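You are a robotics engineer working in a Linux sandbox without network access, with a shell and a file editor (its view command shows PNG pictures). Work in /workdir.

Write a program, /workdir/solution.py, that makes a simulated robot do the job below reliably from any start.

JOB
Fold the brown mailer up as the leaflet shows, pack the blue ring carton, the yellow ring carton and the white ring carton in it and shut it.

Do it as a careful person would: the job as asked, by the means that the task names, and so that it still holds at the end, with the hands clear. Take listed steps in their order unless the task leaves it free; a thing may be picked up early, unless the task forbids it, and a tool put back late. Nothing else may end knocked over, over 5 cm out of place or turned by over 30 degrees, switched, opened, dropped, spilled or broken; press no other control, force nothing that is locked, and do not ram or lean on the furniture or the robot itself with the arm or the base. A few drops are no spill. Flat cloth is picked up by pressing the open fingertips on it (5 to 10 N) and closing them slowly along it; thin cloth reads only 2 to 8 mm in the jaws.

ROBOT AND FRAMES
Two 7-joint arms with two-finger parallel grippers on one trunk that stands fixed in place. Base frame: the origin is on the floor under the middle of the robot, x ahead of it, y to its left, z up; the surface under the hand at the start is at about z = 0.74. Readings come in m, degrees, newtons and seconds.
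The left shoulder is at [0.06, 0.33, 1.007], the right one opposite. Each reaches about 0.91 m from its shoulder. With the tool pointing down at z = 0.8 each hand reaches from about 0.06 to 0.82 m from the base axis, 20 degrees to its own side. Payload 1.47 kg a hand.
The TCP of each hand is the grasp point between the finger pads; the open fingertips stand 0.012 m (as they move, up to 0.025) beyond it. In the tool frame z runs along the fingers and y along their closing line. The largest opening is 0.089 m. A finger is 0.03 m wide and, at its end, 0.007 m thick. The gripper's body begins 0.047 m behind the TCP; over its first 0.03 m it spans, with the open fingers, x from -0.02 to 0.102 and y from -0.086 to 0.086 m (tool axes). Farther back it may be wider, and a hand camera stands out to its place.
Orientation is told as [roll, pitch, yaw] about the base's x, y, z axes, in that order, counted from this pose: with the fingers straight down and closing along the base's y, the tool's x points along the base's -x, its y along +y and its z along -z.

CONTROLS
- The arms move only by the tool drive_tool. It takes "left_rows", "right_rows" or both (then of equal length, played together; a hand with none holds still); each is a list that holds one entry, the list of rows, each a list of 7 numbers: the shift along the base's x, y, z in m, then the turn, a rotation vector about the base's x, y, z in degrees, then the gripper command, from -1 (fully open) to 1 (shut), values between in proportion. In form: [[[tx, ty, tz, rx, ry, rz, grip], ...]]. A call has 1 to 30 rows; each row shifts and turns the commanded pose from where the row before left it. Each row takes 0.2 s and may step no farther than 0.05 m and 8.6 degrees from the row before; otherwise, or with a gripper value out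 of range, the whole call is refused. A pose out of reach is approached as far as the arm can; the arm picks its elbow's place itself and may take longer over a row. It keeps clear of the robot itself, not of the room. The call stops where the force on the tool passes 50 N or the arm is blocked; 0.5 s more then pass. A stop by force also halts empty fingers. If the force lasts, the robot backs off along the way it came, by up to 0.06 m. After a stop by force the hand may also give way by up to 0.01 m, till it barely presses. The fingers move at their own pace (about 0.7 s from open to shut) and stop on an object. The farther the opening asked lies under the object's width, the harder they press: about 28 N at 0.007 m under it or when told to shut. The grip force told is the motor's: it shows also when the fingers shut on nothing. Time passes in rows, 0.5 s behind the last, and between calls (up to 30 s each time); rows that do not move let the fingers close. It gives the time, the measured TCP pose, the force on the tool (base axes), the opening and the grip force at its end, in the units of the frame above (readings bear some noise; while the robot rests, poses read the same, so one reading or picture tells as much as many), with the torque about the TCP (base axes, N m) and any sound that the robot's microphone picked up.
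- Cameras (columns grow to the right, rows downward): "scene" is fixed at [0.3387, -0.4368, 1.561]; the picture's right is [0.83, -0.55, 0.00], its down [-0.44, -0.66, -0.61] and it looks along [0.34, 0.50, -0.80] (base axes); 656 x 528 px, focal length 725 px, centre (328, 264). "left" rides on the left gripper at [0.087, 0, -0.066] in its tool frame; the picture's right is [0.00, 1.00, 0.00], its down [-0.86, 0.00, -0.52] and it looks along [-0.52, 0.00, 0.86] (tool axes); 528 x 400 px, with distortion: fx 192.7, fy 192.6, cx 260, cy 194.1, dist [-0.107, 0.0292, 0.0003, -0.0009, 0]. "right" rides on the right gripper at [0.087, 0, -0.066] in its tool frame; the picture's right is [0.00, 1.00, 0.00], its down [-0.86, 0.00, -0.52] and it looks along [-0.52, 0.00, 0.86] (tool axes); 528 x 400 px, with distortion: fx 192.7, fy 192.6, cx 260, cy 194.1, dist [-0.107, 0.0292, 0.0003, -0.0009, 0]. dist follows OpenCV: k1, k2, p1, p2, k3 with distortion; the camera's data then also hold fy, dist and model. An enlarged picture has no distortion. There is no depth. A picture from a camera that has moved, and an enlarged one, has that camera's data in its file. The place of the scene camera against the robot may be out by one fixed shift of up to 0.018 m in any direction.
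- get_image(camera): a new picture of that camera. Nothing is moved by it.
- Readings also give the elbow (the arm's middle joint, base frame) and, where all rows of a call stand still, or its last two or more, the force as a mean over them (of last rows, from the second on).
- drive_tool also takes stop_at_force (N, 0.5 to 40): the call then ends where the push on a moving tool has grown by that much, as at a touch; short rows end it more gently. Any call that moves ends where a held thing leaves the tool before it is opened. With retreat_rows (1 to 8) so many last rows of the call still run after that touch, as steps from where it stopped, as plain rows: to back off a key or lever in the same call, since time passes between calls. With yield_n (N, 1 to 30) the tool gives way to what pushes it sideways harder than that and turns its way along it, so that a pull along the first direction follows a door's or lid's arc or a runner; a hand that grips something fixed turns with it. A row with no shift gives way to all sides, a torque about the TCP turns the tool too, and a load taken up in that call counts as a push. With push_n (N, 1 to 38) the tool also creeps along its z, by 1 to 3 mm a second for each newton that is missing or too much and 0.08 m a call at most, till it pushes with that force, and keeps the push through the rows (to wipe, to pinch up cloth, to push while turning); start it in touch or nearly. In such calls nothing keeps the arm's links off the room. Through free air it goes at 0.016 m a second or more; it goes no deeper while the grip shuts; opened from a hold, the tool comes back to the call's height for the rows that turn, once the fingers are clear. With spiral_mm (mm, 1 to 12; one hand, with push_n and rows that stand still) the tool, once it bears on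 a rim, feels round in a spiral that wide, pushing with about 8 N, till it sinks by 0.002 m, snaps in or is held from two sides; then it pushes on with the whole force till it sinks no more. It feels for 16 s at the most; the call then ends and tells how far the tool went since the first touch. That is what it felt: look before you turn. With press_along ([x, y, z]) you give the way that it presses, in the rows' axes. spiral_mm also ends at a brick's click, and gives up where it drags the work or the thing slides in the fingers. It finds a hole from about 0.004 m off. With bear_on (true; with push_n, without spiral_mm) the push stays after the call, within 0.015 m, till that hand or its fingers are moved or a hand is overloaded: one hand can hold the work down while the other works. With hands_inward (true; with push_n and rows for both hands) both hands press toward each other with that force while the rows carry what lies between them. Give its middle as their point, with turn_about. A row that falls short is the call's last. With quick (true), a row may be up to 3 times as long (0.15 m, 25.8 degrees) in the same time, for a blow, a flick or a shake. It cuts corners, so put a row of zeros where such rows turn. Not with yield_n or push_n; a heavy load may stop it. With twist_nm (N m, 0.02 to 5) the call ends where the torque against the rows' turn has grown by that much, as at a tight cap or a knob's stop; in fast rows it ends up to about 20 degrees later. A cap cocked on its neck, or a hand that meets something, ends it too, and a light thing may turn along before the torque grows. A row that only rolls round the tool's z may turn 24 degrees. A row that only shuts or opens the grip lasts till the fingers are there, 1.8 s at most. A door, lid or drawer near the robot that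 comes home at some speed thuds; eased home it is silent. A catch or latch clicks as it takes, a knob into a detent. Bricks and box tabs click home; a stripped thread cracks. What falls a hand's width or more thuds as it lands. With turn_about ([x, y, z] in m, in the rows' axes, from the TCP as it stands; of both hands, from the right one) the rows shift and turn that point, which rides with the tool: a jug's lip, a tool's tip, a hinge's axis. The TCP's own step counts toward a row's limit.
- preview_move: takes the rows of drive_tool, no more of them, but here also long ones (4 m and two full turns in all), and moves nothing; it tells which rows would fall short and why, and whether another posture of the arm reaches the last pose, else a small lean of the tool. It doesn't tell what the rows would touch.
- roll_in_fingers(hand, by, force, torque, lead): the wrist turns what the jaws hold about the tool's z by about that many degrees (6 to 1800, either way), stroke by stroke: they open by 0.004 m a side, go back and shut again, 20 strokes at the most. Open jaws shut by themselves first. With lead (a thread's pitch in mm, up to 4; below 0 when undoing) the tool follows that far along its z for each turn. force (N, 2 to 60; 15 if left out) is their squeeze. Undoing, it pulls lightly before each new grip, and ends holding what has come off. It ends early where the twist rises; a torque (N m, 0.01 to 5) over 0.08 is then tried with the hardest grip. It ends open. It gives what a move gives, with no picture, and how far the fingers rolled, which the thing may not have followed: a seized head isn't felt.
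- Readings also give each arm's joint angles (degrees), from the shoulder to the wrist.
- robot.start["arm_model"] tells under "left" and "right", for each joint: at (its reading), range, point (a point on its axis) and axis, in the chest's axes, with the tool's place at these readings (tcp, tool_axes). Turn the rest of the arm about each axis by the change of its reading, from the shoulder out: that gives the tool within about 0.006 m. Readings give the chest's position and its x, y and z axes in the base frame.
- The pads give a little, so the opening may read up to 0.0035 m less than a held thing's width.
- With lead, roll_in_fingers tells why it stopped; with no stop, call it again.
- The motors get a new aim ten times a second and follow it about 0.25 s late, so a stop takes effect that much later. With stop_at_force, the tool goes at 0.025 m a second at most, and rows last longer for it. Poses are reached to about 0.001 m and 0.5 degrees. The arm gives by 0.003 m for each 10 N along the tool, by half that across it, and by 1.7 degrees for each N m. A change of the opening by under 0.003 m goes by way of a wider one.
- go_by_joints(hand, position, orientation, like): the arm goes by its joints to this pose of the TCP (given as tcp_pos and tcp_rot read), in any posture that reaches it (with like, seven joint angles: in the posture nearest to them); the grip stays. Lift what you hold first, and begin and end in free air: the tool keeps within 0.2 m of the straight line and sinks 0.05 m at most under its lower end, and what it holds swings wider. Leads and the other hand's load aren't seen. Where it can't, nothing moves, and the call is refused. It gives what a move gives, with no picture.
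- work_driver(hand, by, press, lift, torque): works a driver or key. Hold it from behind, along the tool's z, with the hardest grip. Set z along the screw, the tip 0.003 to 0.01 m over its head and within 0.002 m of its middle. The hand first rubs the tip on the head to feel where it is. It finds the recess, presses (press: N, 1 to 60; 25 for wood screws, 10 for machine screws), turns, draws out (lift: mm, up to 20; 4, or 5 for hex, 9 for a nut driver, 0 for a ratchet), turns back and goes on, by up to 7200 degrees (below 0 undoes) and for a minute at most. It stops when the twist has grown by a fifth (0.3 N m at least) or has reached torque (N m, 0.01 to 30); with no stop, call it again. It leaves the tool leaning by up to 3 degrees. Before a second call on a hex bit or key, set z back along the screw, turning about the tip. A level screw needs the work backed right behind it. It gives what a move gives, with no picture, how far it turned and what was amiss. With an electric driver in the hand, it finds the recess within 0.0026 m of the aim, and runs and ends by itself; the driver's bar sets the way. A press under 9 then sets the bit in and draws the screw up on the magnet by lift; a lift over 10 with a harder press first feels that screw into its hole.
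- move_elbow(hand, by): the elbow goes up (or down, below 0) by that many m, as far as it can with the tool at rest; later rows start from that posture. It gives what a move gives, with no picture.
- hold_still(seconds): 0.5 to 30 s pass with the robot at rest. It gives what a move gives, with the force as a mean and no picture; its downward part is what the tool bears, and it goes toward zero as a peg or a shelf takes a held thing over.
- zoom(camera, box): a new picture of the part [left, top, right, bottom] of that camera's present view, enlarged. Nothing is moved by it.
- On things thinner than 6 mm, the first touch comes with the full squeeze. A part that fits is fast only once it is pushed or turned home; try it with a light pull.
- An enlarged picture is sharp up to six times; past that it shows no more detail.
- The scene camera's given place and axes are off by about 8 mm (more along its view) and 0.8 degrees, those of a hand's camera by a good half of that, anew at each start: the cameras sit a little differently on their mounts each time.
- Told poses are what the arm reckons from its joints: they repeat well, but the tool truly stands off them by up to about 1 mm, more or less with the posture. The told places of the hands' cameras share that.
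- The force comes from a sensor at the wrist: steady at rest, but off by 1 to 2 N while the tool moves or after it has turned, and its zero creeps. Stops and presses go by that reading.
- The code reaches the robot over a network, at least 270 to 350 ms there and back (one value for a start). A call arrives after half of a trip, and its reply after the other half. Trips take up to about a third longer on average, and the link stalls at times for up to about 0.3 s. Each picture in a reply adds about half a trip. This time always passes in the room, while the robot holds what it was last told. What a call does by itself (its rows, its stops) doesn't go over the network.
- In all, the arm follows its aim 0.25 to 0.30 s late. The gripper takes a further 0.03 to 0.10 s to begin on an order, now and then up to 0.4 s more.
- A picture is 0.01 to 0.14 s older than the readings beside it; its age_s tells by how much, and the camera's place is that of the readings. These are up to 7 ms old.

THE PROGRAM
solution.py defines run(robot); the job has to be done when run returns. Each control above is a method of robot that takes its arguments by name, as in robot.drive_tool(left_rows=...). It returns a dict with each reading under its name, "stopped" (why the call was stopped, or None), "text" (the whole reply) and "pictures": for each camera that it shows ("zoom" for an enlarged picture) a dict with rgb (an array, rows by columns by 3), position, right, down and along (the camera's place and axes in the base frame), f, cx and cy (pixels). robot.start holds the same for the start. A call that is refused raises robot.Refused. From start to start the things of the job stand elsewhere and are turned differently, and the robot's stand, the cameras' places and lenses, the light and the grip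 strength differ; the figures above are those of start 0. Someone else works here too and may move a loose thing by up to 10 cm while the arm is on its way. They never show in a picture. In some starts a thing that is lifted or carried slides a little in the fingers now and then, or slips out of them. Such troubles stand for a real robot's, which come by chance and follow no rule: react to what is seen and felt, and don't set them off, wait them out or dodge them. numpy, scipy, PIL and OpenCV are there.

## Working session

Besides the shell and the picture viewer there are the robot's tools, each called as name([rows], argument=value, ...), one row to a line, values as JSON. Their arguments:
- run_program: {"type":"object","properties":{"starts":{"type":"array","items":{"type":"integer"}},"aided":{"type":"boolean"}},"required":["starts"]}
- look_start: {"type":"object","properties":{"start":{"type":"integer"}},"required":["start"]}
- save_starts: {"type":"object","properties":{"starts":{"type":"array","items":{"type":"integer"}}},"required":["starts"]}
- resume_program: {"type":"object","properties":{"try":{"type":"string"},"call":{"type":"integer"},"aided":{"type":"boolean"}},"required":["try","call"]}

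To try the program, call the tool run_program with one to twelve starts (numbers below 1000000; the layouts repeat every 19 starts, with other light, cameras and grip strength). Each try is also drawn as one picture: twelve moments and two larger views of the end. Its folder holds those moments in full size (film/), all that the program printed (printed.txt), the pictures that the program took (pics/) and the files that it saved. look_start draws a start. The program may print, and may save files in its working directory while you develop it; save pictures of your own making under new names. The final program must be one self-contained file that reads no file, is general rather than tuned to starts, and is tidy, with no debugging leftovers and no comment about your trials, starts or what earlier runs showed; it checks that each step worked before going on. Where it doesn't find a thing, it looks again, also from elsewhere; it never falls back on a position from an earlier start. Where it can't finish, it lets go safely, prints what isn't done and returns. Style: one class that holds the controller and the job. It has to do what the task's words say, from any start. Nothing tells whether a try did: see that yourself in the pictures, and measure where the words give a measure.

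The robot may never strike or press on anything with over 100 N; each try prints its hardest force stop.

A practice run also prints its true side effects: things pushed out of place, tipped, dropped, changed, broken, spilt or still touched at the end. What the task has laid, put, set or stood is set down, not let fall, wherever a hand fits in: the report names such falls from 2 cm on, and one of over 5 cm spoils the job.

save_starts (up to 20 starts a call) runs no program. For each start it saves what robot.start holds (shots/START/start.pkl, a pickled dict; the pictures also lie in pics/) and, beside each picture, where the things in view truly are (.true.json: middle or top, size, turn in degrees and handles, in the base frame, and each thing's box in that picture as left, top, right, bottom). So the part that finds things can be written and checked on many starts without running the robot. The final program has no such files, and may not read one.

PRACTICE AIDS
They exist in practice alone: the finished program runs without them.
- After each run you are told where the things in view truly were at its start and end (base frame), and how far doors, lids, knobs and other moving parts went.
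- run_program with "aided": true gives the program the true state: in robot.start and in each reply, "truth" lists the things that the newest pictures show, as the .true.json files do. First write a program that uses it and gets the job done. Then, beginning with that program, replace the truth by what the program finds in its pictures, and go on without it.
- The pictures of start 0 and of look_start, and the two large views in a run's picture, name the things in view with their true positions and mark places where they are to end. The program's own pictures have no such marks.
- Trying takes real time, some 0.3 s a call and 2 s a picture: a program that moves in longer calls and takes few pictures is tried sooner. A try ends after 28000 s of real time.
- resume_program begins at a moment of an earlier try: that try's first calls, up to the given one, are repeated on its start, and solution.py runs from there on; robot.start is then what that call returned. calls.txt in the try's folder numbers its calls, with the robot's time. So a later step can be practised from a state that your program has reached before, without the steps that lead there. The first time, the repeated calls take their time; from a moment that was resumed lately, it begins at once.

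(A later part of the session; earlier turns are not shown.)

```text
truly, at the start (base frame, m): brown mailer middle [0.571, 0.066, 0.741], turned -120.0 degrees; blue ring carton middle [0.546, 0.335, 0.754], turned 27.0 degrees; brown mailer inside top [0.574, 0.064, 0.743], turned -120.0 degrees; yellow ring carton middle [0.716, 0.325, 0.754], turned 28.0 degrees; white ring carton middle [0.631, -0.203, 0.754], turned -23.0 degrees; brown mailer right inner wall middle [0.477, -0.093, 0.741], turned to 0.0 degrees (shut 90.0, open 0.0); brown mailer right wall top middle [0.492, -0.067, 0.741], turned to 0.0 degrees (shut 90.0, open 0.0); brown mailer right outer wall middle [0.508, -0.04, 0.741], turned to -0.0 degrees (shut 90.0, open 0.0); brown mailer right front ear middle [0.439, 0.007, 0.741], turned to -0.0 degrees (shut 90.0, open 0.0); brown mailer right back ear middle [0.583, -0.078, 0.741], turned to 0.0 degrees (shut 90.0, open 0.0); brown mailer front wall middle [0.498, 0.109, 0.741], turned to 0.0 degrees (shut 90.0, open 0.0); brown mailer back wall middle [0.644, 0.023, 0.741], turned to -0.0 degrees (shut 90.0, open 0.0); brown mailer right lid wing middle [0.664, -0.11, 0.741], turned to 0.0 degrees (shut 90.0, open 0.0); brown mailer left front ear middle [0.558, 0.21, 0.741], turned to -0.0 degrees (shut 90.0, open 0.0); steel flask middle [0.665, 0.555, 0.807], turned -90.0 degrees; brown mailer lid middle [0.716, -0.019, 0.741], turned to -0.0 degrees (shut 90.0, open 0.0)
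truly, at the end (base frame, m): brown mailer right wall top middle [0.508, -0.093, 0.797], turned to 89.0 degrees (shut 90.0, open 0.0); brown mailer left wall top middle [0.511, 0.093, 0.797], turned to 88.6 degrees (shut 90.0, open 0.0); brown mailer right outer wall middle [0.508, -0.096, 0.769], turned to 89.5 degrees (shut 90.0, open 0.0); brown mailer right lid wing middle [0.508, -0.085, 0.774], turned to 89.1 degrees (shut 90.0, open 0.0); brown mailer right inner wall middle [0.508, -0.089, 0.77], turned to 90.2 degrees (shut 90.0, open 0.0); brown mailer left outer wall middle [0.511, 0.096, 0.769], turned to 89.5 degrees (shut 90.0, open 0.0); brown mailer left lid wing middle [0.511, 0.085, 0.774], turned to 89.2 degrees (shut 90.0, open 0.0); brown mailer left inner wall middle [0.511, 0.089, 0.77], turned to 90.7 degrees (shut 90.0, open 0.0); brown mailer lid middle [0.51, 0.0, 0.794], turned to 90.9 degrees (shut 90.0, open 0.0); brown mailer front wall middle [0.452, 0.001, 0.769], turned to 89.0 degrees (shut 90.0, open 0.0); brown mailer tuck flap middle [0.455, 0.001, 0.768], turned to 88.6 degrees (shut 90.0, open 0.0); brown mailer back wall middle [0.566, -0.001, 0.769], turned to 91.4 degrees (shut 90.0, open 0.0); steel flask middle [0.665, 0.555, 0.807], turned -90.0 degrees
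truly, parts that move: brown mailer right inner wall turns from 90 (shut) to 0 (open) degrees: 0 at the start, 0 to 108.9 on the way, 90.2 at the end; brown mailer right wall top turns from 90 (shut) to 0 (open) degrees: 0 at the start, 0 to 98.6 on the way, 89 at the end; brown mailer right outer wall turns from 90 (shut) to 0 (open) degrees: -0 at the start, -0 to 90.4 on the way, 89.5 at the end; brown mailer right front ear turns from 90 (shut) to 0 (open) degrees: -0 at the start, -5.6 to 163 on the way, 89.5 at the end; brown mailer right back ear turns from 90 (shut) to 0 (open) degrees: 0 at the start, -21.4 to 156.8 on the way, 89.5 at the end; brown mailer front wall turns from 90 (shut) to 0 (open) degrees: 0 at the start, -2.9 to 137.9 on the way, 89 at the end; brown mailer back wall turns from 90 (shut) to 0 (open) degrees: -0 at the start, -0.2 to 144.6 on the way, 91.4 at the end; brown mailer right lid wing turns from 90 (shut) to 0 (open) degrees: 0 at the start, 0 to 172 on the way, 89.1 at the end
A try to clear the white carton out of the way failed: the fingers don't hold the carton by its sides
The mailer is packed and shut.

start 209: the program ran to its end; ended at 1025 s after 466 calls; force stops 0; side effects: none; picture: runs/056_start209/film.png
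truly, at the start (base frame, m): brown mailer middle [0.505, -0.01, 0.741], turned -65.0 degrees; blue ring carton middle [0.482, 0.283, 0.754], turned 174.0 degrees; brown mailer inside top [0.509, -0.008, 0.743], turned -65.0 degrees; yellow ring carton middle [0.588, 0.339, 0.754], turned 168.0 degrees; white ring carton middle [0.727, -0.226, 0.754], turned -135.0 degrees; brown mailer right front ear middle [0.479, -0.152, 0.741], turned to -0.0 degrees (shut 90.0, open 0.0); brown mailer front wall middle [0.429, -0.045, 0.741], turned to 0.0 degrees (shut 90.0, open 0.0); brown mailer right outer wall middle [0.558, -0.122, 0.741], turned to -0.0 degrees (shut 90.0, open 0.0); brown mailer right wall top middle [0.571, -0.15, 0.741], turned to 0.0 degrees (shut 90.0, open 0.0); brown mailer right inner wall middle [0.583, -0.177, 0.741], turned to 0.0 degrees (shut 90.0, open 0.0); steel flask middle [0.615, 0.505, 0.807], turned -90.0 degrees; brown mailer left inner wall middle [0.427, 0.158, 0.741], turned to 0.0 degrees (shut 90.0, open 0.0); brown mailer left back ear middle [0.532, 0.132, 0.741], turned to 0.0 degrees (shut 90.0, open 0.0); brown mailer left wall top middle [0.44, 0.13, 0.741], turned to 0.0 degrees (shut 90.0, open 0.0); brown mailer left lid wing middle [0.615, 0.157, 0.741], turned to 0.0 degrees (shut 90.0, open 0.0); brown mailer left outer wall middle [0.453, 0.102, 0.741], turned to -0.0 degrees (shut 90.0, open 0.0)
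truly, at the end (base frame, m): brown mailer right wall top middle [0.452, -0.089, 0.797], turned to 89.2 degrees (shut 90.0, open 0.0); brown mailer left wall top middle [0.461, 0.096, 0.797], turned to 89.3 degrees (shut 90.0, open 0.0); brown mailer right outer wall middle [0.452, -0.093, 0.769], turned to 89.5 degrees (shut 90.0, open 0.0); brown mailer right lid wing middle [0.453, -0.082, 0.774], turned to 88.9 degrees (shut 90.0, open 0.0); brown mailer right inner wall middle [0.453, -0.086, 0.77], turned to 90.0 degrees (shut 90.0, open 0.0); brown mailer left outer wall middle [0.462, 0.099, 0.769], turned to 89.5 degrees (shut 90.0, open 0.0); brown mailer left lid wing middle [0.461, 0.088, 0.774], turned to 89.0 degrees (shut 90.0, open 0.0); brown mailer left inner wall middle [0.461, 0.092, 0.77], turned to 90.0 degrees (shut 90.0, open 0.0); brown mailer lid middle [0.457, 0.003, 0.794], turned to 91.1 degrees (shut 90.0, open 0.0); brown mailer front wall middle [0.399, 0.006, 0.769], turned to 89.1 degrees (shut 90.0, open 0.0); brown mailer tuck flap middle [0.402, 0.006, 0.768], turned to 88.5 degrees (shut 90.0, open 0.0); brown mailer back wall middle [0.514, 0.0, 0.769], turned to 91.3 degrees (shut 90.0, open 0.0); steel flask middle [0.615, 0.505, 0.807], turned -90.0 degrees
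truly, parts that move: brown mailer right front ear turns from 90 (shut) to 0 (open) degrees: -0 at the start, -4.1 to 166.9 on the way, 89.5 at the end; brown mailer front wall turns from 90 (shut) to 0 (open) degrees: 0 at the start, -3 to 137 on the way, 89.1 at the end; brown mailer right outer wall turns from 90 (shut) to 0 (open) degrees: -0 at the start, -0 to 90.5 on the way, 89.5 at the end; brown mailer right wall top turns from 90 (shut) to 0 (open) degrees: 0 at the start, 0 to 92.5 on the way, 89.2 at the end; brown mailer right inner wall turns from 90 (shut) to 0 (open) degrees: 0 at the start, 0 to 106.5 on the way, 90 at the end; brown mailer left inner wall turns from 90 (shut) to 0 (open) degrees: 0 at the start, 0 to 108.2 on the way, 90 at the end; brown mailer left back ear turns from 90 (shut) to 0 (open) degrees: 0 at the start, -9.5 to 160.2 on the way, 89.5 at the end; brown mailer left wall top turns from 90 (shut) to 0 (open) degrees: 0 at the start, 0 to 92.9 on the way, 89.3 at the end
A try to pack the white carton failed: stopped in row 8 (right hand): the held thing left the tool; the commanded pose is now the measured one
A try to pack the white carton failed: the fingers don't hold the carton by its sides
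The mailer is packed and shut.

start 210: the program ran to its end; ended at 956 s after 434 calls; force stops 0; side effects: none; picture: runs/056_start210/film.png
truly, at the start (base frame, m): brown mailer middle [0.365, 0.043, 0.741], turned -102.0 degrees; blue ring carton middle [0.539, 0.316, 0.754], turned 100.0 degrees; brown mailer inside top [0.369, 0.042, 0.743], turned -102.0 degrees; yellow ring carton middle [0.363, 0.286, 0.754], turned -63.0 degrees; white ring carton middle [0.405, -0.338, 0.754], turned -94.0 degrees; brown mailer right back ear middle [0.424, -0.089, 0.741], turned to 0.0 degrees (shut 90.0, open 0.0); brown mailer right lid wing middle [0.51, -0.094, 0.741], turned to 0.0 degrees (shut 90.0, open 0.0); brown mailer right wall top middle [0.334, -0.109, 0.741], turned to 0.0 degrees (shut 90.0, open 0.0); brown mailer right outer wall middle [0.34, -0.078, 0.741], turned to -0.0 degrees (shut 90.0, open 0.0); brown mailer right inner wall middle [0.328, -0.138, 0.741], turned to 0.0 degrees (shut 90.0, open 0.0); brown mailer back wall middle [0.449, 0.026, 0.741], turned to -0.0 degrees (shut 90.0, open 0.0); brown mailer lid middle [0.53, 0.009, 0.741], turned to -0.0 degrees (shut 90.0, open 0.0); steel flask middle [0.465, 0.455, 0.807], turned -90.0 degrees; brown mailer tuck flap middle [0.608, -0.007, 0.741], turned to -0.0 degrees (shut 90.0, open 0.0); brown mailer left inner wall middle [0.402, 0.224, 0.741], turned to 0.0 degrees (shut 90.0, open 0.0); brown mailer right front ear middle [0.26, -0.056, 0.741], turned to -0.0 degrees (shut 90.0, open 0.0)
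truly, at the end (base frame, m): brown mailer right wall top middle [0.471, -0.09, 0.797], turned to 88.6 degrees (shut 90.0, open 0.0); brown mailer left wall top middle [0.472, 0.096, 0.797], turned to 90.1 degrees (shut 90.0, open 0.0); brown mailer right outer wall middle [0.471, -0.093, 0.769], turned to 89.5 degrees (shut 90.0, open 0.0); brown mailer right lid wing middle [0.471, -0.081, 0.774], turned to 91.5 degrees (shut 90.0, open 0.0); brown mailer right inner wall middle [0.471, -0.086, 0.77], turned to 90.6 degrees (shut 90.0, open 0.0); brown mailer left outer wall middle [0.472, 0.099, 0.769], turned to 89.5 degrees (shut 90.0, open 0.0); brown mailer left lid wing middle [0.472, 0.088, 0.774], turned to 88.9 degrees (shut 90.0, open 0.0); brown mailer left inner wall middle [0.472, 0.092, 0.769], turned to 89.1 degrees (shut 90.0, open 0.0); brown mailer lid middle [0.472, 0.003, 0.794], turned to 91.0 degrees (shut 90.0, open 0.0); brown mailer front wall middle [0.414, 0.003, 0.769], turned to 89.0 degrees (shut 90.0, open 0.0); brown mailer tuck flap middle [0.417, 0.003, 0.768], turned to 88.6 degrees (shut 90.0, open 0.0); brown mailer back wall middle [0.529, 0.003, 0.769], turned to 91.4 degrees (shut 90.0, open 0.0); steel flask middle [0.465, 0.455, 0.807], turned -90.0 degrees; leaflet middle [0.798, -0.059, 0.873], turned -87.0 degrees
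truly, parts that move: brown mailer right back ear turns from 90 (shut) to 0 (open) degrees: 0 at the start, -37.5 to 159.3 on the way, 89.5 at the end; brown mailer right lid wing turns from 90 (shut) to 0 (open) degrees: 0 at the start, 0 to 172 on the way, 91.5 at the end; brown mailer right wall top turns from 90 (shut) to 0 (open) degrees: 0 at the start, 0 to 96.9 on the way, 88.6 at the end; brown mailer right outer wall turns from 90 (shut) to 0 (open) degrees: -0 at the start, -0 to 90.4 on the way, 89.5 at the end; brown mailer right inner wall turns from 90 (shut) to 0 (open) degrees: 0 at the start, 0 to 110.3 on the way, 90.6 at the end; brown mailer back wall turns from 90 (shut) to 0 (open) degrees: -0 at the start, -0.2 to 149.9 on the way, 91.4 at the end; brown mailer lid turns from 90 (shut) to 0 (open) degrees: -0 at the start, -42.9 to 91 on the way, 91 at the end; brown mailer tuck flap turns from 90 (shut) to 0 (open) degrees: -0 at the start, -0.6 to 110 on the way, 88.6 at the end
The mailer is packed and shut.

start 217: the program ran to its end; ended at 1032 s after 482 calls; force stops 0; side effects: none; picture: runs/056_start217/film.png
truly, at the start (base frame, m): brown mailer middle [0.675, -0.036, 0.741], turned 52.0 degrees; blue ring carton middle [0.593, 0.309, 0.754], turned 45.0 degrees; brown mailer inside top [0.672, -0.033, 0.743], turned 52.0 degrees; yellow ring carton middle [0.771, 0.264, 0.754], turned 45.0 degrees; white ring carton middle [0.58, -0.287, 0.754], turned 145.0 degrees; brown mailer tuck flap middle [0.48, 0.118, 0.741], turned to -0.0 degrees (shut 90.0, open 0.0); brown mailer left back ear middle [0.536, -0.076, 0.741], turned to 0.0 degrees (shut 90.0, open 0.0); brown mailer left lid wing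 middle [0.477, -0.012, 0.741], turned to 0.0 degrees (shut 90.0, open 0.0); brown mailer left inner wall middle [0.56, -0.18, 0.741], turned to 0.0 degrees (shut 90.0, open 0.0); brown mailer left wall top middle [0.579, -0.157, 0.741], turned to 0.0 degrees (shut 90.0, open 0.0); brown mailer left outer wall middle [0.598, -0.132, 0.741], turned to -0.0 degrees (shut 90.0, open 0.0); brown mailer lid middle [0.543, 0.069, 0.741], turned to -0.0 degrees (shut 90.0, open 0.0); brown mailer right lid wing middle [0.607, 0.152, 0.741], turned to 0.0 degrees (shut 90.0, open 0.0); brown mailer back wall middle [0.608, 0.017, 0.741], turned to -0.0 degrees (shut 90.0, open 0.0); brown mailer left front ear middle [0.668, -0.18, 0.741], turned to -0.0 degrees (shut 90.0, open 0.0); brown mailer right back ear middle [0.682, 0.109, 0.741], turned to 0.0 degrees (shut 90.0, open 0.0)
truly, at the end (base frame, m): brown mailer right wall top middle [0.56, -0.083, 0.797], turned to 88.9 degrees (shut 90.0, open 0.0); brown mailer left wall top middle [0.565, 0.102, 0.797], turned to 87.7 degrees (shut 90.0, open 0.0); brown mailer right outer wall middle [0.56, -0.087, 0.769], turned to 89.5 degrees (shut 90.0, open 0.0); brown mailer right lid wing middle [0.56, -0.076, 0.774], turned to 88.9 degrees (shut 90.0, open 0.0); brown mailer left outer wall middle [0.565, 0.105, 0.769], turned to 89.5 degrees (shut 90.0, open 0.0); brown mailer right inner wall middle [0.56, -0.08, 0.77], turned to 90.3 degrees (shut 90.0, open 0.0); brown mailer left lid wing middle [0.565, 0.094, 0.774], turned to 89.2 degrees (shut 90.0, open 0.0); brown mailer left inner wall middle [0.565, 0.098, 0.77], turned to 91.5 degrees (shut 90.0, open 0.0); brown mailer lid middle [0.563, 0.009, 0.794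], turned to 91.0 degrees (shut 90.0, open 0.0); brown mailer front wall middle [0.505, 0.011, 0.769], turned to 89.0 degrees (shut 90.0, open 0.0); brown mailer tuck flap middle [0.508, 0.011, 0.768], turned to 88.6 degrees (shut 90.0, open 0.0); brown mailer back wall middle [0.62, 0.008, 0.769], turned to 91.4 degrees (shut 90.0, open 0.0); steel flask middle [0.715, 0.505, 0.807], turned -90.0 degrees
truly, parts that move: brown mailer tuck flap turns from 90 (shut) to 0 (open) degrees: -0 at the start, -0.2 to 116 on the way, 88.6 at the end; brown mailer left back ear turns from 90 (shut) to 0 (open) degrees: 0 at the start, -7 to 157 on the way, 89.5 at the end; brown mailer left lid wing turns from 90 (shut) to 0 (open) degrees: 0 at the start, -0.1 to 172 on the way, 89.2 at the end; brown mailer left inner wall turns from 90 (shut) to 0 (open) degrees: 0 at the start, 0 to 111.1 on the way, 91.5 at the end; brown mailer left wall top turns from 90 (shut) to 0 (open) degrees: 0 at the start, 0 to 90.9 on the way, 87.7 at the end; brown mailer left outer wall turns from 90 (shut) to 0 (open) degrees: -0 at the start, -0 to 90.5 on the way, 89.5 at the end; brown mailer lid turns from 90 (shut) to 0 (open) degrees: -0 at the start, -33 to 91 on the way, 91 at the end; brown mailer right lid wing turns from 90 (shut) to 0 (open) degrees: 0 at the start, 0 to 172 on the way, 88.9 at the end
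A try to clear the white carton out of the way failed: the fingers don't hold the carton by its sides
The mailer is packed and shut.
```

```bash
cd /workdir/runs && ls 056_start200/film | tr '\n' ' '; echo; ls 056_start200/pics | grep -v json | tail -16 | tr '\n' ' '
```

```text
00_0s.png 01_41s.png 02_78s.png 03_119s.png 04_170s.png 05_240s.png 06_381s.png 07_530s.png 08_690s.png 09_805s.png 10_949s.png 11_1110s.png 
422_right.png 427_right.png 429_left.png 430_right.png 444_left.png 445_right.png 472_left.png 473_right.png 492_left.png 493_right.png 519_left.png 520_right.png 548_left.png 549_right.png 554_left.png 555_right.png 
```

```bash
cd /workdir/dev && cat > endsheet.py <<'E'
import sys,glob,cv2,numpy as np
from PIL import Image
tiles=[]
for d in sorted(glob.glob(f'/workdir/runs/{sys.argv[1]}_start*')):
    P=sorted(glob.glob(d+'/pics/*.png')); n=[int(p.split('/')[-1][:3]) for p in P]
    lone=[p for p,k in zip(P,n) if k-1 not in n and k+1 not in n][-1]
    a=np.array(Image.open(lone).convert('RGB'))[40:260,120:410]
    b=np.array(Image.open(P[-1]).convert('RGB'))[30:290,0:343]
    t=np.hstack([cv2.resize(x,(200,152),interpolation=cv2.INTER_AREA) for x in (a,b)])
    t=np.uint8(255*(t/255)**0.75); cv2.putText(t,d.split('start')[-1],(3,14),0,.5,(255,255,0)); tiles.append(t)
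tiles+=[tiles[0]*0]*(-len(tiles)%3)
Image.fromarray(np.vstack([np.hstack(tiles[i:i+3]) for i in range(0,len(tiles),3)])).save('/workdir/view/end_'+sys.argv[1]+'.png')
E
python endsheet.py 056
```

```text
(no output)
```

View /workdir/view/end_056.png

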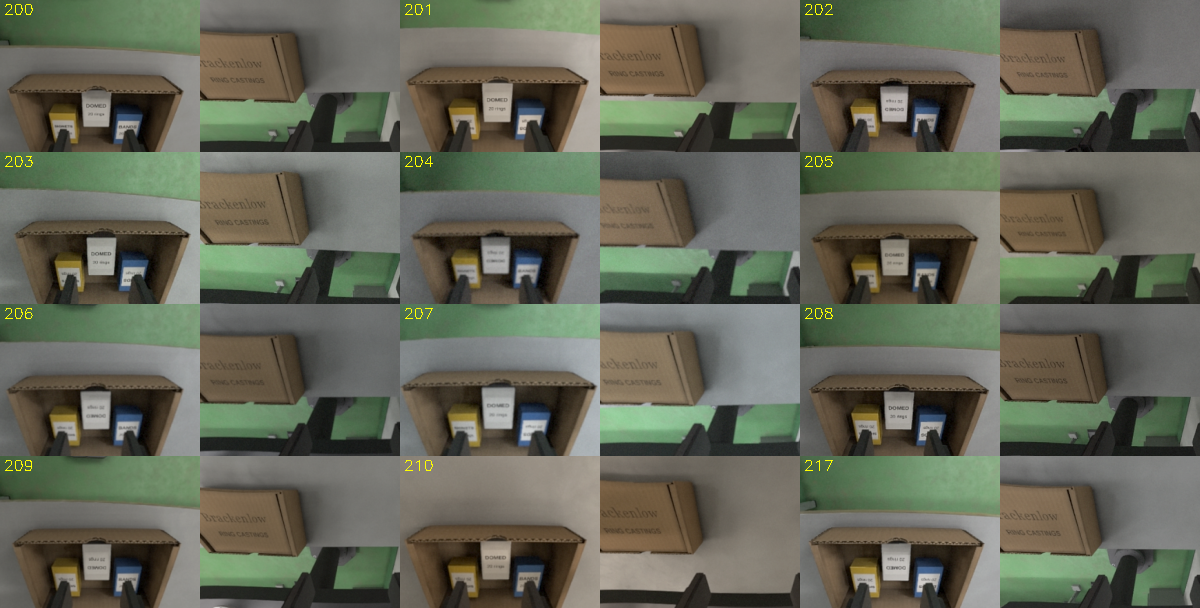

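run_program(starts=[211,212,213,214,215,216,218])

```text
start 211: the program ran to its end; ended at 883 s after 403 calls; force stops 0; side effects: none; picture: runs/057_start211/film.png
truly, at the start (base frame, m): brown mailer middle [0.593, -0.113, 0.741], turned -127.0 degrees; blue ring carton middle [0.501, 0.346, 0.754], turned 47.0 degrees; brown mailer inside top [0.597, -0.115, 0.743], turned -127.0 degrees; yellow ring carton middle [0.633, 0.158, 0.754], turned 147.0 degrees; white ring carton middle [0.475, -0.361, 0.754], turned -4.0 degrees; brown mailer right inner wall middle [0.483, -0.261, 0.741], turned to 0.0 degrees (shut 90.0, open 0.0); brown mailer right wall top middle [0.501, -0.237, 0.741], turned to 0.0 degrees (shut 90.0, open 0.0); brown mailer right outer wall middle [0.52, -0.212, 0.741], turned to -0.0 degrees (shut 90.0, open 0.0); brown mailer right front ear middle [0.456, -0.157, 0.741], turned to -0.0 degrees (shut 90.0, open 0.0); brown mailer right back ear middle [0.59, -0.257, 0.741], turned to 0.0 degrees (shut 90.0, open 0.0); brown mailer left front ear middle [0.596, 0.032, 0.741], turned to -0.0 degrees (shut 90.0, open 0.0); brown mailer front wall middle [0.525, -0.062, 0.741], turned to 0.0 degrees (shut 90.0, open 0.0); brown mailer right lid wing middle [0.667, -0.298, 0.741], turned to 0.0 degrees (shut 90.0, open 0.0); brown mailer back wall middle [0.662, -0.164, 0.741], turned to -0.0 degrees (shut 90.0, open 0.0); steel flask middle [0.615, 0.455, 0.807], turned -90.0 degrees; brown mailer lid middle [0.728, -0.213, 0.741], turned to -0.0 degrees (shut 90.0, open 0.0)
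truly, at the end (base frame, m): brown mailer right wall top middle [0.478, -0.085, 0.797], turned to 88.3 degrees (shut 90.0, open 0.0); brown mailer left wall top middle [0.483, 0.1, 0.797], turned to 87.8 degrees (shut 90.0, open 0.0); brown mailer right outer wall middle [0.478, -0.088, 0.769], turned to 89.5 degrees (shut 90.0, open 0.0); brown mailer right lid wing middle [0.478, -0.077, 0.774], turned to 88.9 degrees (shut 90.0, open 0.0); brown mailer right inner wall middle [0.478, -0.081, 0.77], turned to 91.0 degrees (shut 90.0, open 0.0); brown mailer left outer wall middle [0.483, 0.104, 0.769], turned to 89.5 degrees (shut 90.0, open 0.0); brown mailer left lid wing middle [0.483, 0.093, 0.774], turned to 88.9 degrees (shut 90.0, open 0.0); brown mailer left inner wall middle [0.483, 0.097, 0.77], turned to 91.4 degrees (shut 90.0, open 0.0); brown mailer lid middle [0.481, 0.008, 0.794], turned to 91.0 degrees (shut 90.0, open 0.0); brown mailer front wall middle [0.423, 0.01, 0.769], turned to 89.0 degrees (shut 90.0, open 0.0); brown mailer tuck flap middle [0.426, 0.009, 0.768], turned to 88.6 degrees (shut 90.0, open 0.0); brown mailer back wall middle [0.537, 0.006, 0.769], turned to 91.4 degrees (shut 90.0, open 0.0); steel flask middle [0.615, 0.455, 0.807], turned -90.0 degrees
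truly, parts that move: brown mailer right inner wall turns from 90 (shut) to 0 (open) degrees: 0 at the start, 0 to 110.1 on the way, 91 at the end; brown mailer right wall top turns from 90 (shut) to 0 (open) degrees: 0 at the start, 0 to 95.9 on the way, 88.3 at the end; brown mailer right outer wall turns from 90 (shut) to 0 (open) degrees: -0 at the start, -0 to 90.4 on the way, 89.5 at the end; brown mailer right front ear turns from 90 (shut) to 0 (open) degrees: -0 at the start, -8.3 to 163.3 on the way, 89.5 at the end; brown mailer right back ear turns from 90 (shut) to 0 (open) degrees: 0 at the start, -24.5 to 155.4 on the way, 89.5 at the end; brown mailer left front ear turns from 90 (shut) to 0 (open) degrees: -0 at the start, -8.3 to 165.7 on the way, 89.5 at the end; brown mailer front wall turns from 90 (shut) to 0 (open) degrees: 0 at the start, -3.1 to 139.2 on the way, 89 at the end; brown mailer right lid wing turns from 90 (shut) to 0 (open) degrees: 0 at the start, 0 to 169 on the way, 88.9 at the end
The mailer is packed and shut.

start 212: the program ran to its end; ended at 904 s after 424 calls; force stops 0; side effects: none; picture: runs/057_start212/film.png
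truly, at the start (base frame, m): brown mailer middle [0.552, 0.073, 0.741], turned -110.0 degrees; blue ring carton middle [0.597, 0.442, 0.754], turned -86.0 degrees; brown mailer inside top [0.555, 0.072, 0.743], turned -110.0 degrees; yellow ring carton middle [0.537, 0.354, 0.754], turned -85.0 degrees; white ring carton middle [0.59, -0.293, 0.754], turned 19.0 degrees; brown mailer left front ear middle [0.514, 0.213, 0.741], turned to -0.0 degrees (shut 90.0, open 0.0); brown mailer left wall top middle [0.605, 0.218, 0.741], turned to 0.0 degrees (shut 90.0, open 0.0); brown mailer left inner wall middle [0.615, 0.246, 0.741], turned to 0.0 degrees (shut 90.0, open 0.0); brown mailer left outer wall middle [0.594, 0.189, 0.741], turned to -0.0 degrees (shut 90.0, open 0.0); brown mailer front wall middle [0.472, 0.103, 0.741], turned to 0.0 degrees (shut 90.0, open 0.0); brown mailer right front ear middle [0.432, -0.008, 0.741], turned to -0.0 degrees (shut 90.0, open 0.0); brown mailer right inner wall middle [0.488, -0.1, 0.741], turned to 0.0 degrees (shut 90.0, open 0.0); brown mailer right wall top middle [0.498, -0.072, 0.741], turned to 0.0 degrees (shut 90.0, open 0.0); brown mailer right outer wall middle [0.509, -0.043, 0.741], turned to -0.0 degrees (shut 90.0, open 0.0); brown mailer left back ear middle [0.671, 0.155, 0.741], turned to 0.0 degrees (shut 90.0, open 0.0); brown mailer right back ear middle [0.589, -0.066, 0.741], turned to 0.0 degrees (shut 90.0, open 0.0)
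truly, at the end (base frame, m): brown mailer right wall top middle [0.504, -0.097, 0.797], turned to 87.5 degrees (shut 90.0, open 0.0); brown mailer left wall top middle [0.512, 0.088, 0.797], turned to 87.9 degrees (shut 90.0, open 0.0); brown mailer right outer wall middle [0.504, -0.101, 0.769], turned to 89.5 degrees (shut 90.0, open 0.0); brown mailer right lid wing middle [0.504, -0.089, 0.774], turned to 88.9 degrees (shut 90.0, open 0.0); brown mailer right inner wall middle [0.504, -0.093, 0.77], turned to 91.7 degrees (shut 90.0, open 0.0); brown mailer left outer wall middle [0.512, 0.091, 0.769], turned to 89.5 degrees (shut 90.0, open 0.0); brown mailer left lid wing middle [0.511, 0.08, 0.774], turned to 88.9 degrees (shut 90.0, open 0.0); brown mailer left inner wall middle [0.512, 0.084, 0.77], turned to 91.4 degrees (shut 90.0, open 0.0); brown mailer lid middle [0.508, -0.005, 0.794], turned to 91.0 degrees (shut 90.0, open 0.0); brown mailer front wall middle [0.45, -0.002, 0.769], turned to 89.0 degrees (shut 90.0, open 0.0); brown mailer tuck flap middle [0.453, -0.002, 0.768], turned to 88.6 degrees (shut 90.0, open 0.0); brown mailer back wall middle [0.565, -0.007, 0.769], turned to 91.4 degrees (shut 90.0, open 0.0); steel flask middle [0.665, 0.555, 0.807], turned -90.0 degrees
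truly, parts that move: brown mailer left front ear turns from 90 (shut) to 0 (open) degrees: -0 at the start, -4.5 to 167 on the way, 89.5 at the end; brown mailer left wall top turns from 90 (shut) to 0 (open) degrees: 0 at the start, 0 to 90.6 on the way, 87.9 at the end; brown mailer left inner wall turns from 90 (shut) to 0 (open) degrees: 0 at the start, 0 to 103.8 on the way, 91.4 at the end; brown mailer left outer wall turns from 90 (shut) to 0 (open) degrees: -0 at the start, -0 to 90.4 on the way, 89.5 at the end; brown mailer front wall turns from 90 (shut) to 0 (open) degrees: 0 at the start, -2.9 to 137.2 on the way, 89 at the end; brown mailer right front ear turns from 90 (shut) to 0 (open) degrees: -0 at the start, -4.4 to 157.4 on the way, 89.5 at the end; brown mailer right inner wall turns from 90 (shut) to 0 (open) degrees: 0 at the start, 0 to 108.1 on the way, 91.7 at the end; brown mailer right wall top turns from 90 (shut) to 0 (open) degrees: 0 at the start, 0 to 91.1 on the way, 87.5 at the end
The mailer is packed and shut.

start 213: the program ran to its end; ended at 1000 s after 452 calls; force stops 0; side effects: none; picture: runs/057_start213/film.png
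truly, at the start (base frame, m): brown mailer middle [0.602, -0.201, 0.741], turned 16.0 degrees; blue ring carton middle [0.499, 0.282, 0.754], turned 166.0 degrees; brown mailer inside top [0.601, -0.197, 0.743], turned 16.0 degrees; yellow ring carton middle [0.707, 0.187, 0.754], turned 62.0 degrees; white ring carton middle [0.514, -0.432, 0.754], turned 150.0 degrees; brown mailer front wall middle [0.626, -0.282, 0.741], turned to 0.0 degrees (shut 90.0, open 0.0); brown mailer left front ear middle [0.513, -0.315, 0.741], turned to -0.0 degrees (shut 90.0, open 0.0); brown mailer tuck flap middle [0.532, 0.037, 0.741], turned to -0.0 degrees (shut 90.0, open 0.0); brown mailer left outer wall middle [0.484, -0.236, 0.741], turned to -0.0 degrees (shut 90.0, open 0.0); brown mailer left wall top middle [0.454, -0.245, 0.741], turned to 0.0 degrees (shut 90.0, open 0.0); brown mailer left lid wing middle [0.454, -0.068, 0.741], turned to 0.0 degrees (shut 90.0, open 0.0); brown mailer lid middle [0.554, -0.039, 0.741], turned to -0.0 degrees (shut 90.0, open 0.0); brown mailer left inner wall middle [0.425, -0.253, 0.741], turned to 0.0 degrees (shut 90.0, open 0.0); brown mailer right front ear middle [0.739, -0.248, 0.741], turned to -0.0 degrees (shut 90.0, open 0.0); brown mailer back wall middle [0.578, -0.119, 0.741], turned to -0.0 degrees (shut 90.0, open 0.0); brown mailer left back ear middle [0.465, -0.154, 0.741], turned to 0.0 degrees (shut 90.0, open 0.0)
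truly, at the end (base frame, m): brown mailer right wall top middle [0.474, -0.087, 0.797], turned to 88.7 degrees (shut 90.0, open 0.0); brown mailer left wall top middle [0.486, 0.098, 0.797], turned to 89.3 degrees (shut 90.0, open 0.0); brown mailer right outer wall middle [0.474, -0.09, 0.769], turned to 89.5 degrees (shut 90.0, open 0.0); brown mailer right lid wing middle [0.474, -0.079, 0.774], turned to 88.9 degrees (shut 90.0, open 0.0); brown mailer right inner wall middle [0.474, -0.083, 0.77], turned to 90.6 degrees (shut 90.0, open 0.0); brown mailer left outer wall middle [0.487, 0.101, 0.769], turned to 89.5 degrees (shut 90.0, open 0.0); brown mailer left lid wing middle [0.486, 0.09, 0.774], turned to 88.9 degrees (shut 90.0, open 0.0); brown mailer left inner wall middle [0.486, 0.094, 0.77], turned to 90.0 degrees (shut 90.0, open 0.0); brown mailer lid middle [0.48, 0.005, 0.794], turned to 91.0 degrees (shut 90.0, open 0.0); brown mailer front wall middle [0.422, 0.009, 0.769], turned to 89.0 degrees (shut 90.0, open 0.0); brown mailer tuck flap middle [0.425, 0.009, 0.768], turned to 88.6 degrees (shut 90.0, open 0.0); brown mailer back wall middle [0.537, 0.002, 0.769], turned to 91.4 degrees (shut 90.0, open 0.0); steel flask middle [0.615, 0.405, 0.807], turned -90.0 degrees; sprue base middle [0.615, 0.59, 0.793], turned -90.0 degrees
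truly, parts that move: brown mailer front wall turns from 90 (shut) to 0 (open) degrees: 0 at the start, -2.8 to 137 on the way, 89 at the end; brown mailer left front ear turns from 90 (shut) to 0 (open) degrees: -0 at the start, -4 to 162.4 on the way, 89.5 at the end; brown mailer tuck flap turns from 90 (shut) to 0 (open) degrees: -0 at the start, -0.2 to 108.1 on the way, 88.6 at the end; brown mailer left outer wall turns from 90 (shut) to 0 (open) degrees: -0 at the start, -0 to 90.4 on the way, 89.5 at the end; brown mailer left wall top turns from 90 (shut) to 0 (open) degrees: 0 at the start, 0 to 92 on the way, 89.3 at the end; brown mailer left lid wing turns from 90 (shut) to 0 (open) degrees: 0 at the start, 0 to 169.8 on the way, 88.9 at the end; brown mailer lid turns from 90 (shut) to 0 (open) degrees: -0 at the start, -34.5 to 91 on the way, 91 at the end; brown mailer left inner wall turns from 90 (shut) to 0 (open) degrees: 0 at the start, 0 to 107.7 on the way, 90 at the end
A try to clear the yellow carton out of the way failed: stopped in row 9 (left hand): the held thing left the tool; the commanded pose is now the measured one
A try to pack the white carton failed: stopped in row 8 (right hand): the held thing left the tool; the commanded pose is now the measured one
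The mailer is packed and shut.

start 214: the program ran to its end; ended at 1075 s after 505 calls; force stops 0; side effects: none; picture: runs/057_start214/film.png
truly, at the start (base frame, m): brown mailer middle [0.55, 0.038, 0.741], turned -90.0 degrees; blue ring carton middle [0.608, 0.415, 0.754], turned -159.0 degrees; brown mailer inside top [0.554, 0.038, 0.743], turned -90.0 degrees; yellow ring carton middle [0.652, 0.273, 0.754], turned 158.0 degrees; white ring carton middle [0.548, -0.255, 0.754], turned -45.0 degrees; brown mailer right front ear middle [0.465, -0.079, 0.741], turned to -0.0 degrees (shut 90.0, open 0.0); brown mailer right wall top middle [0.549, -0.116, 0.741], turned to 0.0 degrees (shut 90.0, open 0.0); brown mailer right outer wall middle [0.549, -0.085, 0.741], turned to -0.0 degrees (shut 90.0, open 0.0); brown mailer right inner wall middle [0.549, -0.146, 0.741], turned to 0.0 degrees (shut 90.0, open 0.0); brown mailer left front ear middle [0.467, 0.157, 0.741], turned to -0.0 degrees (shut 90.0, open 0.0); brown mailer front wall middle [0.465, 0.039, 0.741], turned to 0.0 degrees (shut 90.0, open 0.0); brown mailer left wall top middle [0.551, 0.193, 0.741], turned to 0.0 degrees (shut 90.0, open 0.0); brown mailer left inner wall middle [0.551, 0.223, 0.741], turned to 0.0 degrees (shut 90.0, open 0.0); brown mailer left outer wall middle [0.551, 0.162, 0.741], turned to -0.0 degrees (shut 90.0, open 0.0); brown mailer right back ear middle [0.633, -0.08, 0.741], turned to 0.0 degrees (shut 90.0, open 0.0); brown mailer back wall middle [0.635, 0.038, 0.741], turned to -0.0 degrees (shut 90.0, open 0.0)
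truly, at the end (base frame, m): brown mailer right wall top middle [0.445, -0.093, 0.797], turned to 88.9 degrees (shut 90.0, open 0.0); brown mailer left wall top middle [0.461, 0.092, 0.797], turned to 89.3 degrees (shut 90.0, open 0.0); brown mailer right outer wall middle [0.445, -0.096, 0.769], turned to 89.5 degrees (shut 90.0, open 0.0); brown mailer right lid wing middle [0.445, -0.085, 0.774], turned to 88.9 degrees (shut 90.0, open 0.0); brown mailer right inner wall middle [0.445, -0.089, 0.77], turned to 90.3 degrees (shut 90.0, open 0.0); brown mailer left outer wall middle [0.461, 0.095, 0.769], turned to 89.5 degrees (shut 90.0, open 0.0); brown mailer left lid wing middle [0.46, 0.084, 0.774], turned to 88.9 degrees (shut 90.0, open 0.0); brown mailer left inner wall middle [0.461, 0.088, 0.77], turned to 90.0 degrees (shut 90.0, open 0.0); brown mailer lid middle [0.453, 0.0, 0.794], turned to 90.9 degrees (shut 90.0, open 0.0); brown mailer front wall middle [0.395, 0.005, 0.769], turned to 89.0 degrees (shut 90.0, open 0.0); brown mailer tuck flap middle [0.398, 0.005, 0.768], turned to 88.7 degrees (shut 90.0, open 0.0); brown mailer back wall middle [0.51, -0.005, 0.769], turned to 91.4 degrees (shut 90.0, open 0.0); steel flask middle [0.615, 0.555, 0.807], turned -90.0 degrees
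truly, parts that move: brown mailer right front ear turns from 90 (shut) to 0 (open) degrees: -0 at the start, -4.2 to 166.3 on the way, 89.5 at the end; brown mailer right wall top turns from 90 (shut) to 0 (open) degrees: 0 at the start, 0 to 96.3 on the way, 88.9 at the end; brown mailer right outer wall turns from 90 (shut) to 0 (open) degrees: -0 at the start, -0 to 90.4 on the way, 89.5 at the end; brown mailer right inner wall turns from 90 (shut) to 0 (open) degrees: 0 at the start, 0 to 107.8 on the way, 90.3 at the end; brown mailer left front ear turns from 90 (shut) to 0 (open) degrees: -0 at the start, -4.3 to 165.9 on the way, 89.5 at the end; brown mailer front wall turns from 90 (shut) to 0 (open) degrees: 0 at the start, -3 to 137.1 on the way, 89 at the end; brown mailer left wall top turns from 90 (shut) to 0 (open) degrees: 0 at the start, 0 to 92.3 on the way, 89.3 at the end; brown mailer left inner wall turns from 90 (shut) to 0 (open) degrees: 0 at the start, 0 to 106.9 on the way, 90 at the end
A try to clear the blue carton out of the way failed: stopped in row 20 (left hand): the held thing left the tool; the commanded pose is now the measured one
A try to pack the blue carton failed: stopped in row 10 (left hand): the held thing left the tool; the commanded pose is now the measured one
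A try to pack the white carton failed: stopped in row 16 (right hand): the held thing left the tool; the commanded pose is now the measured one
A try to pack the white carton failed: something is in the way of the hand
The mailer is packed and shut.

start 215: the program ran to its end; ended at 896 s after 397 calls; force stops 1, the hardest at 50 N; side effects: none; picture: runs/057_start215/film.png
truly, at the start (base frame, m): brown mailer middle [0.59, 0.048, 0.741], turned 55.0 degrees; blue ring carton middle [0.7, 0.361, 0.754], turned -112.0 degrees; brown mailer inside top [0.586, 0.05, 0.743], turned 55.0 degrees; yellow ring carton middle [0.53, 0.318, 0.754], turned 27.0 degrees; white ring carton middle [0.583, -0.233, 0.754], turned -174.0 degrees; brown mailer left back ear middle [0.454, -0.002, 0.741], turned to 0.0 degrees (shut 90.0, open 0.0); brown mailer left inner wall middle [0.485, -0.104, 0.741], turned to 0.0 degrees (shut 90.0, open 0.0); brown mailer left wall top middle [0.502, -0.079, 0.741], turned to 0.0 degrees (shut 90.0, open 0.0); brown mailer left lid wing middle [0.391, 0.058, 0.741], turned to 0.0 degrees (shut 90.0, open 0.0); brown mailer left outer wall middle [0.52, -0.054, 0.741], turned to -0.0 degrees (shut 90.0, open 0.0); brown mailer tuck flap middle [0.385, 0.189, 0.741], turned to -0.0 degrees (shut 90.0, open 0.0); brown mailer right lid wing middle [0.509, 0.23, 0.741], turned to 0.0 degrees (shut 90.0, open 0.0); brown mailer lid middle [0.451, 0.143, 0.741], turned to -0.0 degrees (shut 90.0, open 0.0); brown mailer back wall middle [0.52, 0.096, 0.741], turned to -0.0 degrees (shut 90.0, open 0.0); brown mailer left front ear middle [0.592, -0.097, 0.741], turned to -0.0 degrees (shut 90.0, open 0.0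); brown mailer right back ear middle [0.588, 0.192, 0.741], turned to 0.0 degrees (shut 90.0, open 0.0)
truly, at the end (base frame, m): brown mailer middle [0.543, 0.08, 0.741], turned -79.0 degrees; blue ring carton middle [0.497, 0.425, 0.754], turned -180.0 degrees; brown mailer inside top [0.547, 0.081, 0.743], turned -79.0 degrees; yellow ring carton middle [0.497, 0.521, 0.754], turned 0.0 degrees; white ring carton middle [0.498, -0.316, 0.754], turned -180.0 degrees; brown mailer left wall top middle [0.525, 0.171, 0.797], turned to 74.6 degrees (shut 90.0, open 0.0); brown mailer right inner wall middle [0.563, -0.026, 0.799], turned to 39.2 degrees (shut 90.0, open 0.0); brown mailer right lid wing middle [0.622, 0.003, 0.856], turned to 73.2 degrees (shut 90.0, open 0.0); brown mailer left inner wall middle [0.526, 0.167, 0.771], turned to 104.4 degrees (shut 90.0, open 0.0); brown mailer left outer wall middle [0.524, 0.174, 0.769], turned to 89.7 degrees (shut 90.0, open 0.0); brown mailer right wall top middle [0.568, -0.051, 0.784], turned to 69.6 degrees (shut 90.0, open 0.0); brown mailer left front ear middle [0.492, 0.164, 0.769], turned to 89.5 degrees (shut 90.0, open 0.0); brown mailer right back ear middle [0.597, -0.008, 0.771], turned to 81.1 degrees (shut 90.0, open 0.0); brown mailer left lid wing middle [0.603, 0.198, 0.851], turned to 0.0 degrees (shut 90.0, open 0.0); brown mailer left back ear middle [0.56, 0.177, 0.771], turned to 89.6 degrees (shut 90.0, open 0.0); brown mailer right front ear middle [0.528, -0.019, 0.769], turned to 85.4 degrees (shut 90.0, open 0.0)
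truly, parts that move: brown mailer left back ear turns from 90 (shut) to 0 (open) degrees: 0 at the start, -8.3 to 154.8 on the way, 89.6 at the end; brown mailer left inner wall turns from 90 (shut) to 0 (open) degrees: 0 at the start, 0 to 118.4 on the way, 104.4 at the end; brown mailer left wall top turns from 90 (shut) to 0 (open) degrees: 0 at the start, 0 to 85.4 on the way, 74.6 at the end; brown mailer left lid wing turns from 90 (shut) to 0 (open) degrees: 0 at the start, 0 to 0 on the way, 0 at the end; brown mailer left outer wall turns from 90 (shut) to 0 (open) degrees: -0 at the start, -0 to 90.4 on the way, 89.7 at the end; brown mailer tuck flap turns from 90 (shut) to 0 (open) degrees: -0 at the start, -0.1 to 0.1 on the way, -0.1 at the end; brown mailer right lid wing turns from 90 (shut) to 0 (open) degrees: 0 at the start, 0 to 137.6 on the way, 73.2 at the end; brown mailer lid turns from 90 (shut) to 0 (open) degrees: -0 at the start, -33.6 to 7.2 on the way, -11.1 at the end
A try to raise and roll the right side wall failed: the inner wall did not go down
A try to raise and roll the right side wall failed: stopped in row 21 (right hand): the arm was blocked; the commanded pose is now the measured one
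A try to raise and roll the right side wall failed: stopped in row 8 (right hand): the force on the tool passed its limit at 50 N (the readings are from after the stop); the commanded pose is now the measured one
A try to raise and roll the right side wall failed: the inner wall did not go down
A try to raise and roll the right side wall failed: the inner wall did not go down
A try to raise and roll the right side wall failed: the inner wall did not go down
Not done: raise and roll the right side wall; click the right wall's tabs home; pack the blue carton; pack the yellow carton; pack the white carton; fold the right wing; bend the tuck flap; fold the left wing; tuck the flap in; press the lid shut

start 216: the program ran to its end; ended at 1023 s after 481 calls; force stops 0; side effects: none; picture: runs/057_start216/film.png
truly, at the start (base frame, m): brown mailer middle [0.566, 0.217, 0.741], turned -121.0 degrees; blue ring carton middle [0.553, 0.499, 0.754], turned -3.0 degrees; brown mailer inside top [0.569, 0.215, 0.743], turned -121.0 degrees; yellow ring carton middle [0.759, 0.316, 0.754], turned 150.0 degrees; white ring carton middle [0.695, -0.135, 0.754], turned 137.0 degrees; brown mailer right inner wall middle [0.47, 0.059, 0.741], turned to 0.0 degrees (shut 90.0, open 0.0); brown mailer right wall top middle [0.486, 0.085, 0.741], turned to 0.0 degrees (shut 90.0, open 0.0); brown mailer right outer wall middle [0.502, 0.112, 0.741], turned to -0.0 degrees (shut 90.0, open 0.0); brown mailer right back ear middle [0.576, 0.073, 0.741], turned to 0.0 degrees (shut 90.0, open 0.0); brown mailer right front ear middle [0.433, 0.16, 0.741], turned to -0.0 degrees (shut 90.0, open 0.0); brown mailer right lid wing middle [0.657, 0.04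, 0.741], turned to 0.0 degrees (shut 90.0, open 0.0); brown mailer front wall middle [0.493, 0.261, 0.741], turned to 0.0 degrees (shut 90.0, open 0.0); brown mailer left front ear middle [0.555, 0.361, 0.741], turned to -0.0 degrees (shut 90.0, open 0.0); brown mailer back wall middle [0.638, 0.173, 0.741], turned to -0.0 degrees (shut 90.0, open 0.0); brown mailer lid middle [0.71, 0.13, 0.741], turned to -0.0 degrees (shut 90.0, open 0.0); brown mailer left outer wall middle [0.629, 0.323, 0.741], turned to -0.0 degrees (shut 90.0, open 0.0)
truly, at the end (base frame, m): brown mailer right wall top middle [0.498, -0.089, 0.797], turned to 90.1 degrees (shut 90.0, open 0.0); brown mailer left wall top middle [0.506, 0.096, 0.797], turned to 89.0 degrees (shut 90.0, open 0.0); brown mailer right outer wall middle [0.498, -0.093, 0.769], turned to 89.5 degrees (shut 90.0, open 0.0); brown mailer right lid wing middle [0.498, -0.081, 0.774], turned to 88.9 degrees (shut 90.0, open 0.0); brown mailer right inner wall middle [0.498, -0.085, 0.769], turned to 89.2 degrees (shut 90.0, open 0.0); brown mailer left outer wall middle [0.506, 0.099, 0.769], turned to 89.5 degrees (shut 90.0, open 0.0); brown mailer left lid wing middle [0.505, 0.088, 0.774], turned to 89.1 degrees (shut 90.0, open 0.0); brown mailer left inner wall middle [0.506, 0.092, 0.77], turned to 90.2 degrees (shut 90.0, open 0.0); brown mailer lid middle [0.502, 0.003, 0.794], turned to 91.0 degrees (shut 90.0, open 0.0); brown mailer front wall middle [0.444, 0.006, 0.769], turned to 89.0 degrees (shut 90.0, open 0.0); brown mailer tuck flap middle [0.447, 0.006, 0.768], turned to 88.6 degrees (shut 90.0, open 0.0); brown mailer back wall middle [0.559, 0.001, 0.769], turned to 91.4 degrees (shut 90.0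, open 0.0)
truly, parts that move: brown mailer right inner wall turns from 90 (shut) to 0 (open) degrees: 0 at the start, 0 to 107.1 on the way, 89.2 at the end; brown mailer right wall top turns from 90 (shut) to 0 (open) degrees: 0 at the start, 0 to 94.6 on the way, 90.1 at the end; brown mailer right outer wall turns from 90 (shut) to 0 (open) degrees: -0 at the start, -0 to 90.4 on the way, 89.5 at the end; brown mailer right back ear turns from 90 (shut) to 0 (open) degrees: 0 at the start, -21.9 to 156.2 on the way, 89.5 at the end; brown mailer right front ear turns from 90 (shut) to 0 (open) degrees: -0 at the start, -3.8 to 162.7 on the way, 89.5 at the end; brown mailer right lid wing turns from 90 (shut) to 0 (open) degrees: 0 at the start, 0 to 170.7 on the way, 88.9 at the end; brown mailer front wall turns from 90 (shut) to 0 (open) degrees: 0 at the start, -3.1 to 137 on the way, 89 at the end; brown mailer left front ear turns from 90 (shut) to 0 (open) degrees: -0 at the start, -3.9 to 160.2 on the way, 89.5 at the end
A try to clear the white carton out of the way failed: stopped in row 18 (right hand): the held thing left the tool; the commanded pose is now the measured one
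A try to pack the white carton failed: stopped in row 7 (right hand): the held thing left the tool; the commanded pose is now the measured one
The mailer is packed and shut.

start 218: the program ran to its end; ended at 962 s after 423 calls; force stops 0; side effects: none; picture: runs/057_start218/film.png
truly, at the start (base frame, m): brown mailer middle [0.613, -0.125, 0.741], turned 131.0 degrees; blue ring carton middle [0.454, 0.315, 0.754], turned -16.0 degrees; brown mailer inside top [0.61, -0.128, 0.743], turned 131.0 degrees; yellow ring carton middle [0.6, 0.251, 0.754], turned -44.0 degrees; white ring carton middle [0.595, -0.439, 0.754], turned 4.0 degrees; brown mailer lid middle [0.486, -0.236, 0.741], turned to -0.0 degrees (shut 90.0, open 0.0); brown mailer back wall middle [0.549, -0.181, 0.741], turned to -0.0 degrees (shut 90.0, open 0.0); brown mailer tuck flap middle [0.426, -0.288, 0.741], turned to -0.0 degrees (shut 90.0, open 0.0); brown mailer right lid wing middle [0.417, -0.157, 0.741], turned to 0.0 degrees (shut 90.0, open 0.0); brown mailer left lid wing middle [0.553, -0.315, 0.741], turned to 0.0 degrees (shut 90.0, open 0.0); brown mailer right back ear middle [0.473, -0.091, 0.741], turned to 0.0 degrees (shut 90.0, open 0.0); brown mailer left back ear middle [0.627, -0.269, 0.741], turned to 0.0 degrees (shut 90.0, open 0.0); brown mailer right outer wall middle [0.533, -0.032, 0.741], turned to -0.0 degrees (shut 90.0, open 0.0); brown mailer left outer wall middle [0.694, -0.219, 0.741], turned to -0.0 degrees (shut 90.0, open 0.0); brown mailer right wall top middle [0.512, -0.009, 0.741], turned to 0.0 degrees (shut 90.0, open 0.0); brown mailer left wall top middle [0.714, -0.242, 0.741], turned to 0.0 degrees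 (shut 90.0, open 0.0)
truly, at the end (base frame, m): brown mailer right wall top middle [0.481, -0.09, 0.797], turned to 88.7 degrees (shut 90.0, open 0.0); brown mailer left wall top middle [0.476, 0.096, 0.797], turned to 89.1 degrees (shut 90.0, open 0.0); brown mailer right outer wall middle [0.481, -0.093, 0.769], turned to 89.5 degrees (shut 90.0, open 0.0); brown mailer right lid wing middle [0.481, -0.081, 0.774], turned to 90.3 degrees (shut 90.0, open 0.0); brown mailer right inner wall middle [0.481, -0.086, 0.77], turned to 90.6 degrees (shut 90.0, open 0.0); brown mailer left outer wall middle [0.476, 0.099, 0.769], turned to 89.5 degrees (shut 90.0, open 0.0); brown mailer left lid wing middle [0.476, 0.088, 0.774], turned to 89.5 degrees (shut 90.0, open 0.0); brown mailer left inner wall middle [0.476, 0.092, 0.77], turned to 90.1 degrees (shut 90.0, open 0.0); brown mailer lid middle [0.479, 0.003, 0.794], turned to 91.0 degrees (shut 90.0, open 0.0); brown mailer front wall middle [0.42, 0.002, 0.769], turned to 89.0 degrees (shut 90.0, open 0.0); brown mailer tuck flap middle [0.423, 0.002, 0.768], turned to 88.6 degrees (shut 90.0, open 0.0); brown mailer back wall middle [0.535, 0.005, 0.769], turned to 91.4 degrees (shut 90.0, open 0.0); steel flask middle [0.615, 0.405, 0.807], turned -90.0 degrees
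truly, parts that move: brown mailer lid turns from 90 (shut) to 0 (open) degrees: -0 at the start, -37 to 91 on the way, 91 at the end; brown mailer back wall turns from 90 (shut) to 0 (open) degrees: -0 at the start, -0.2 to 146.5 on the way, 91.4 at the end; brown mailer tuck flap turns from 90 (shut) to 0 (open) degrees: -0 at the start, -0.1 to 111.5 on the way, 88.6 at the end; brown mailer right lid wing turns from 90 (shut) to 0 (open) degrees: 0 at the start, 0 to 172 on the way, 90.3 at the end; brown mailer left lid wing turns from 90 (shut) to 0 (open) degrees: 0 at the start, 0 to 172 on the way, 89.5 at the end; brown mailer right back ear turns from 90 (shut) to 0 (open) degrees: 0 at the start, -26.1 to 156.1 on the way, 89.5 at the end; brown mailer left back ear turns from 90 (shut) to 0 (open) degrees: 0 at the start, -10.6 to 158.5 on the way, 89.5 at the end; brown mailer right outer wall turns from 90 (shut) to 0 (open) degrees: -0 at the start, -0 to 90.4 on the way, 89.5 at the end
The mailer is packed and shut.
```

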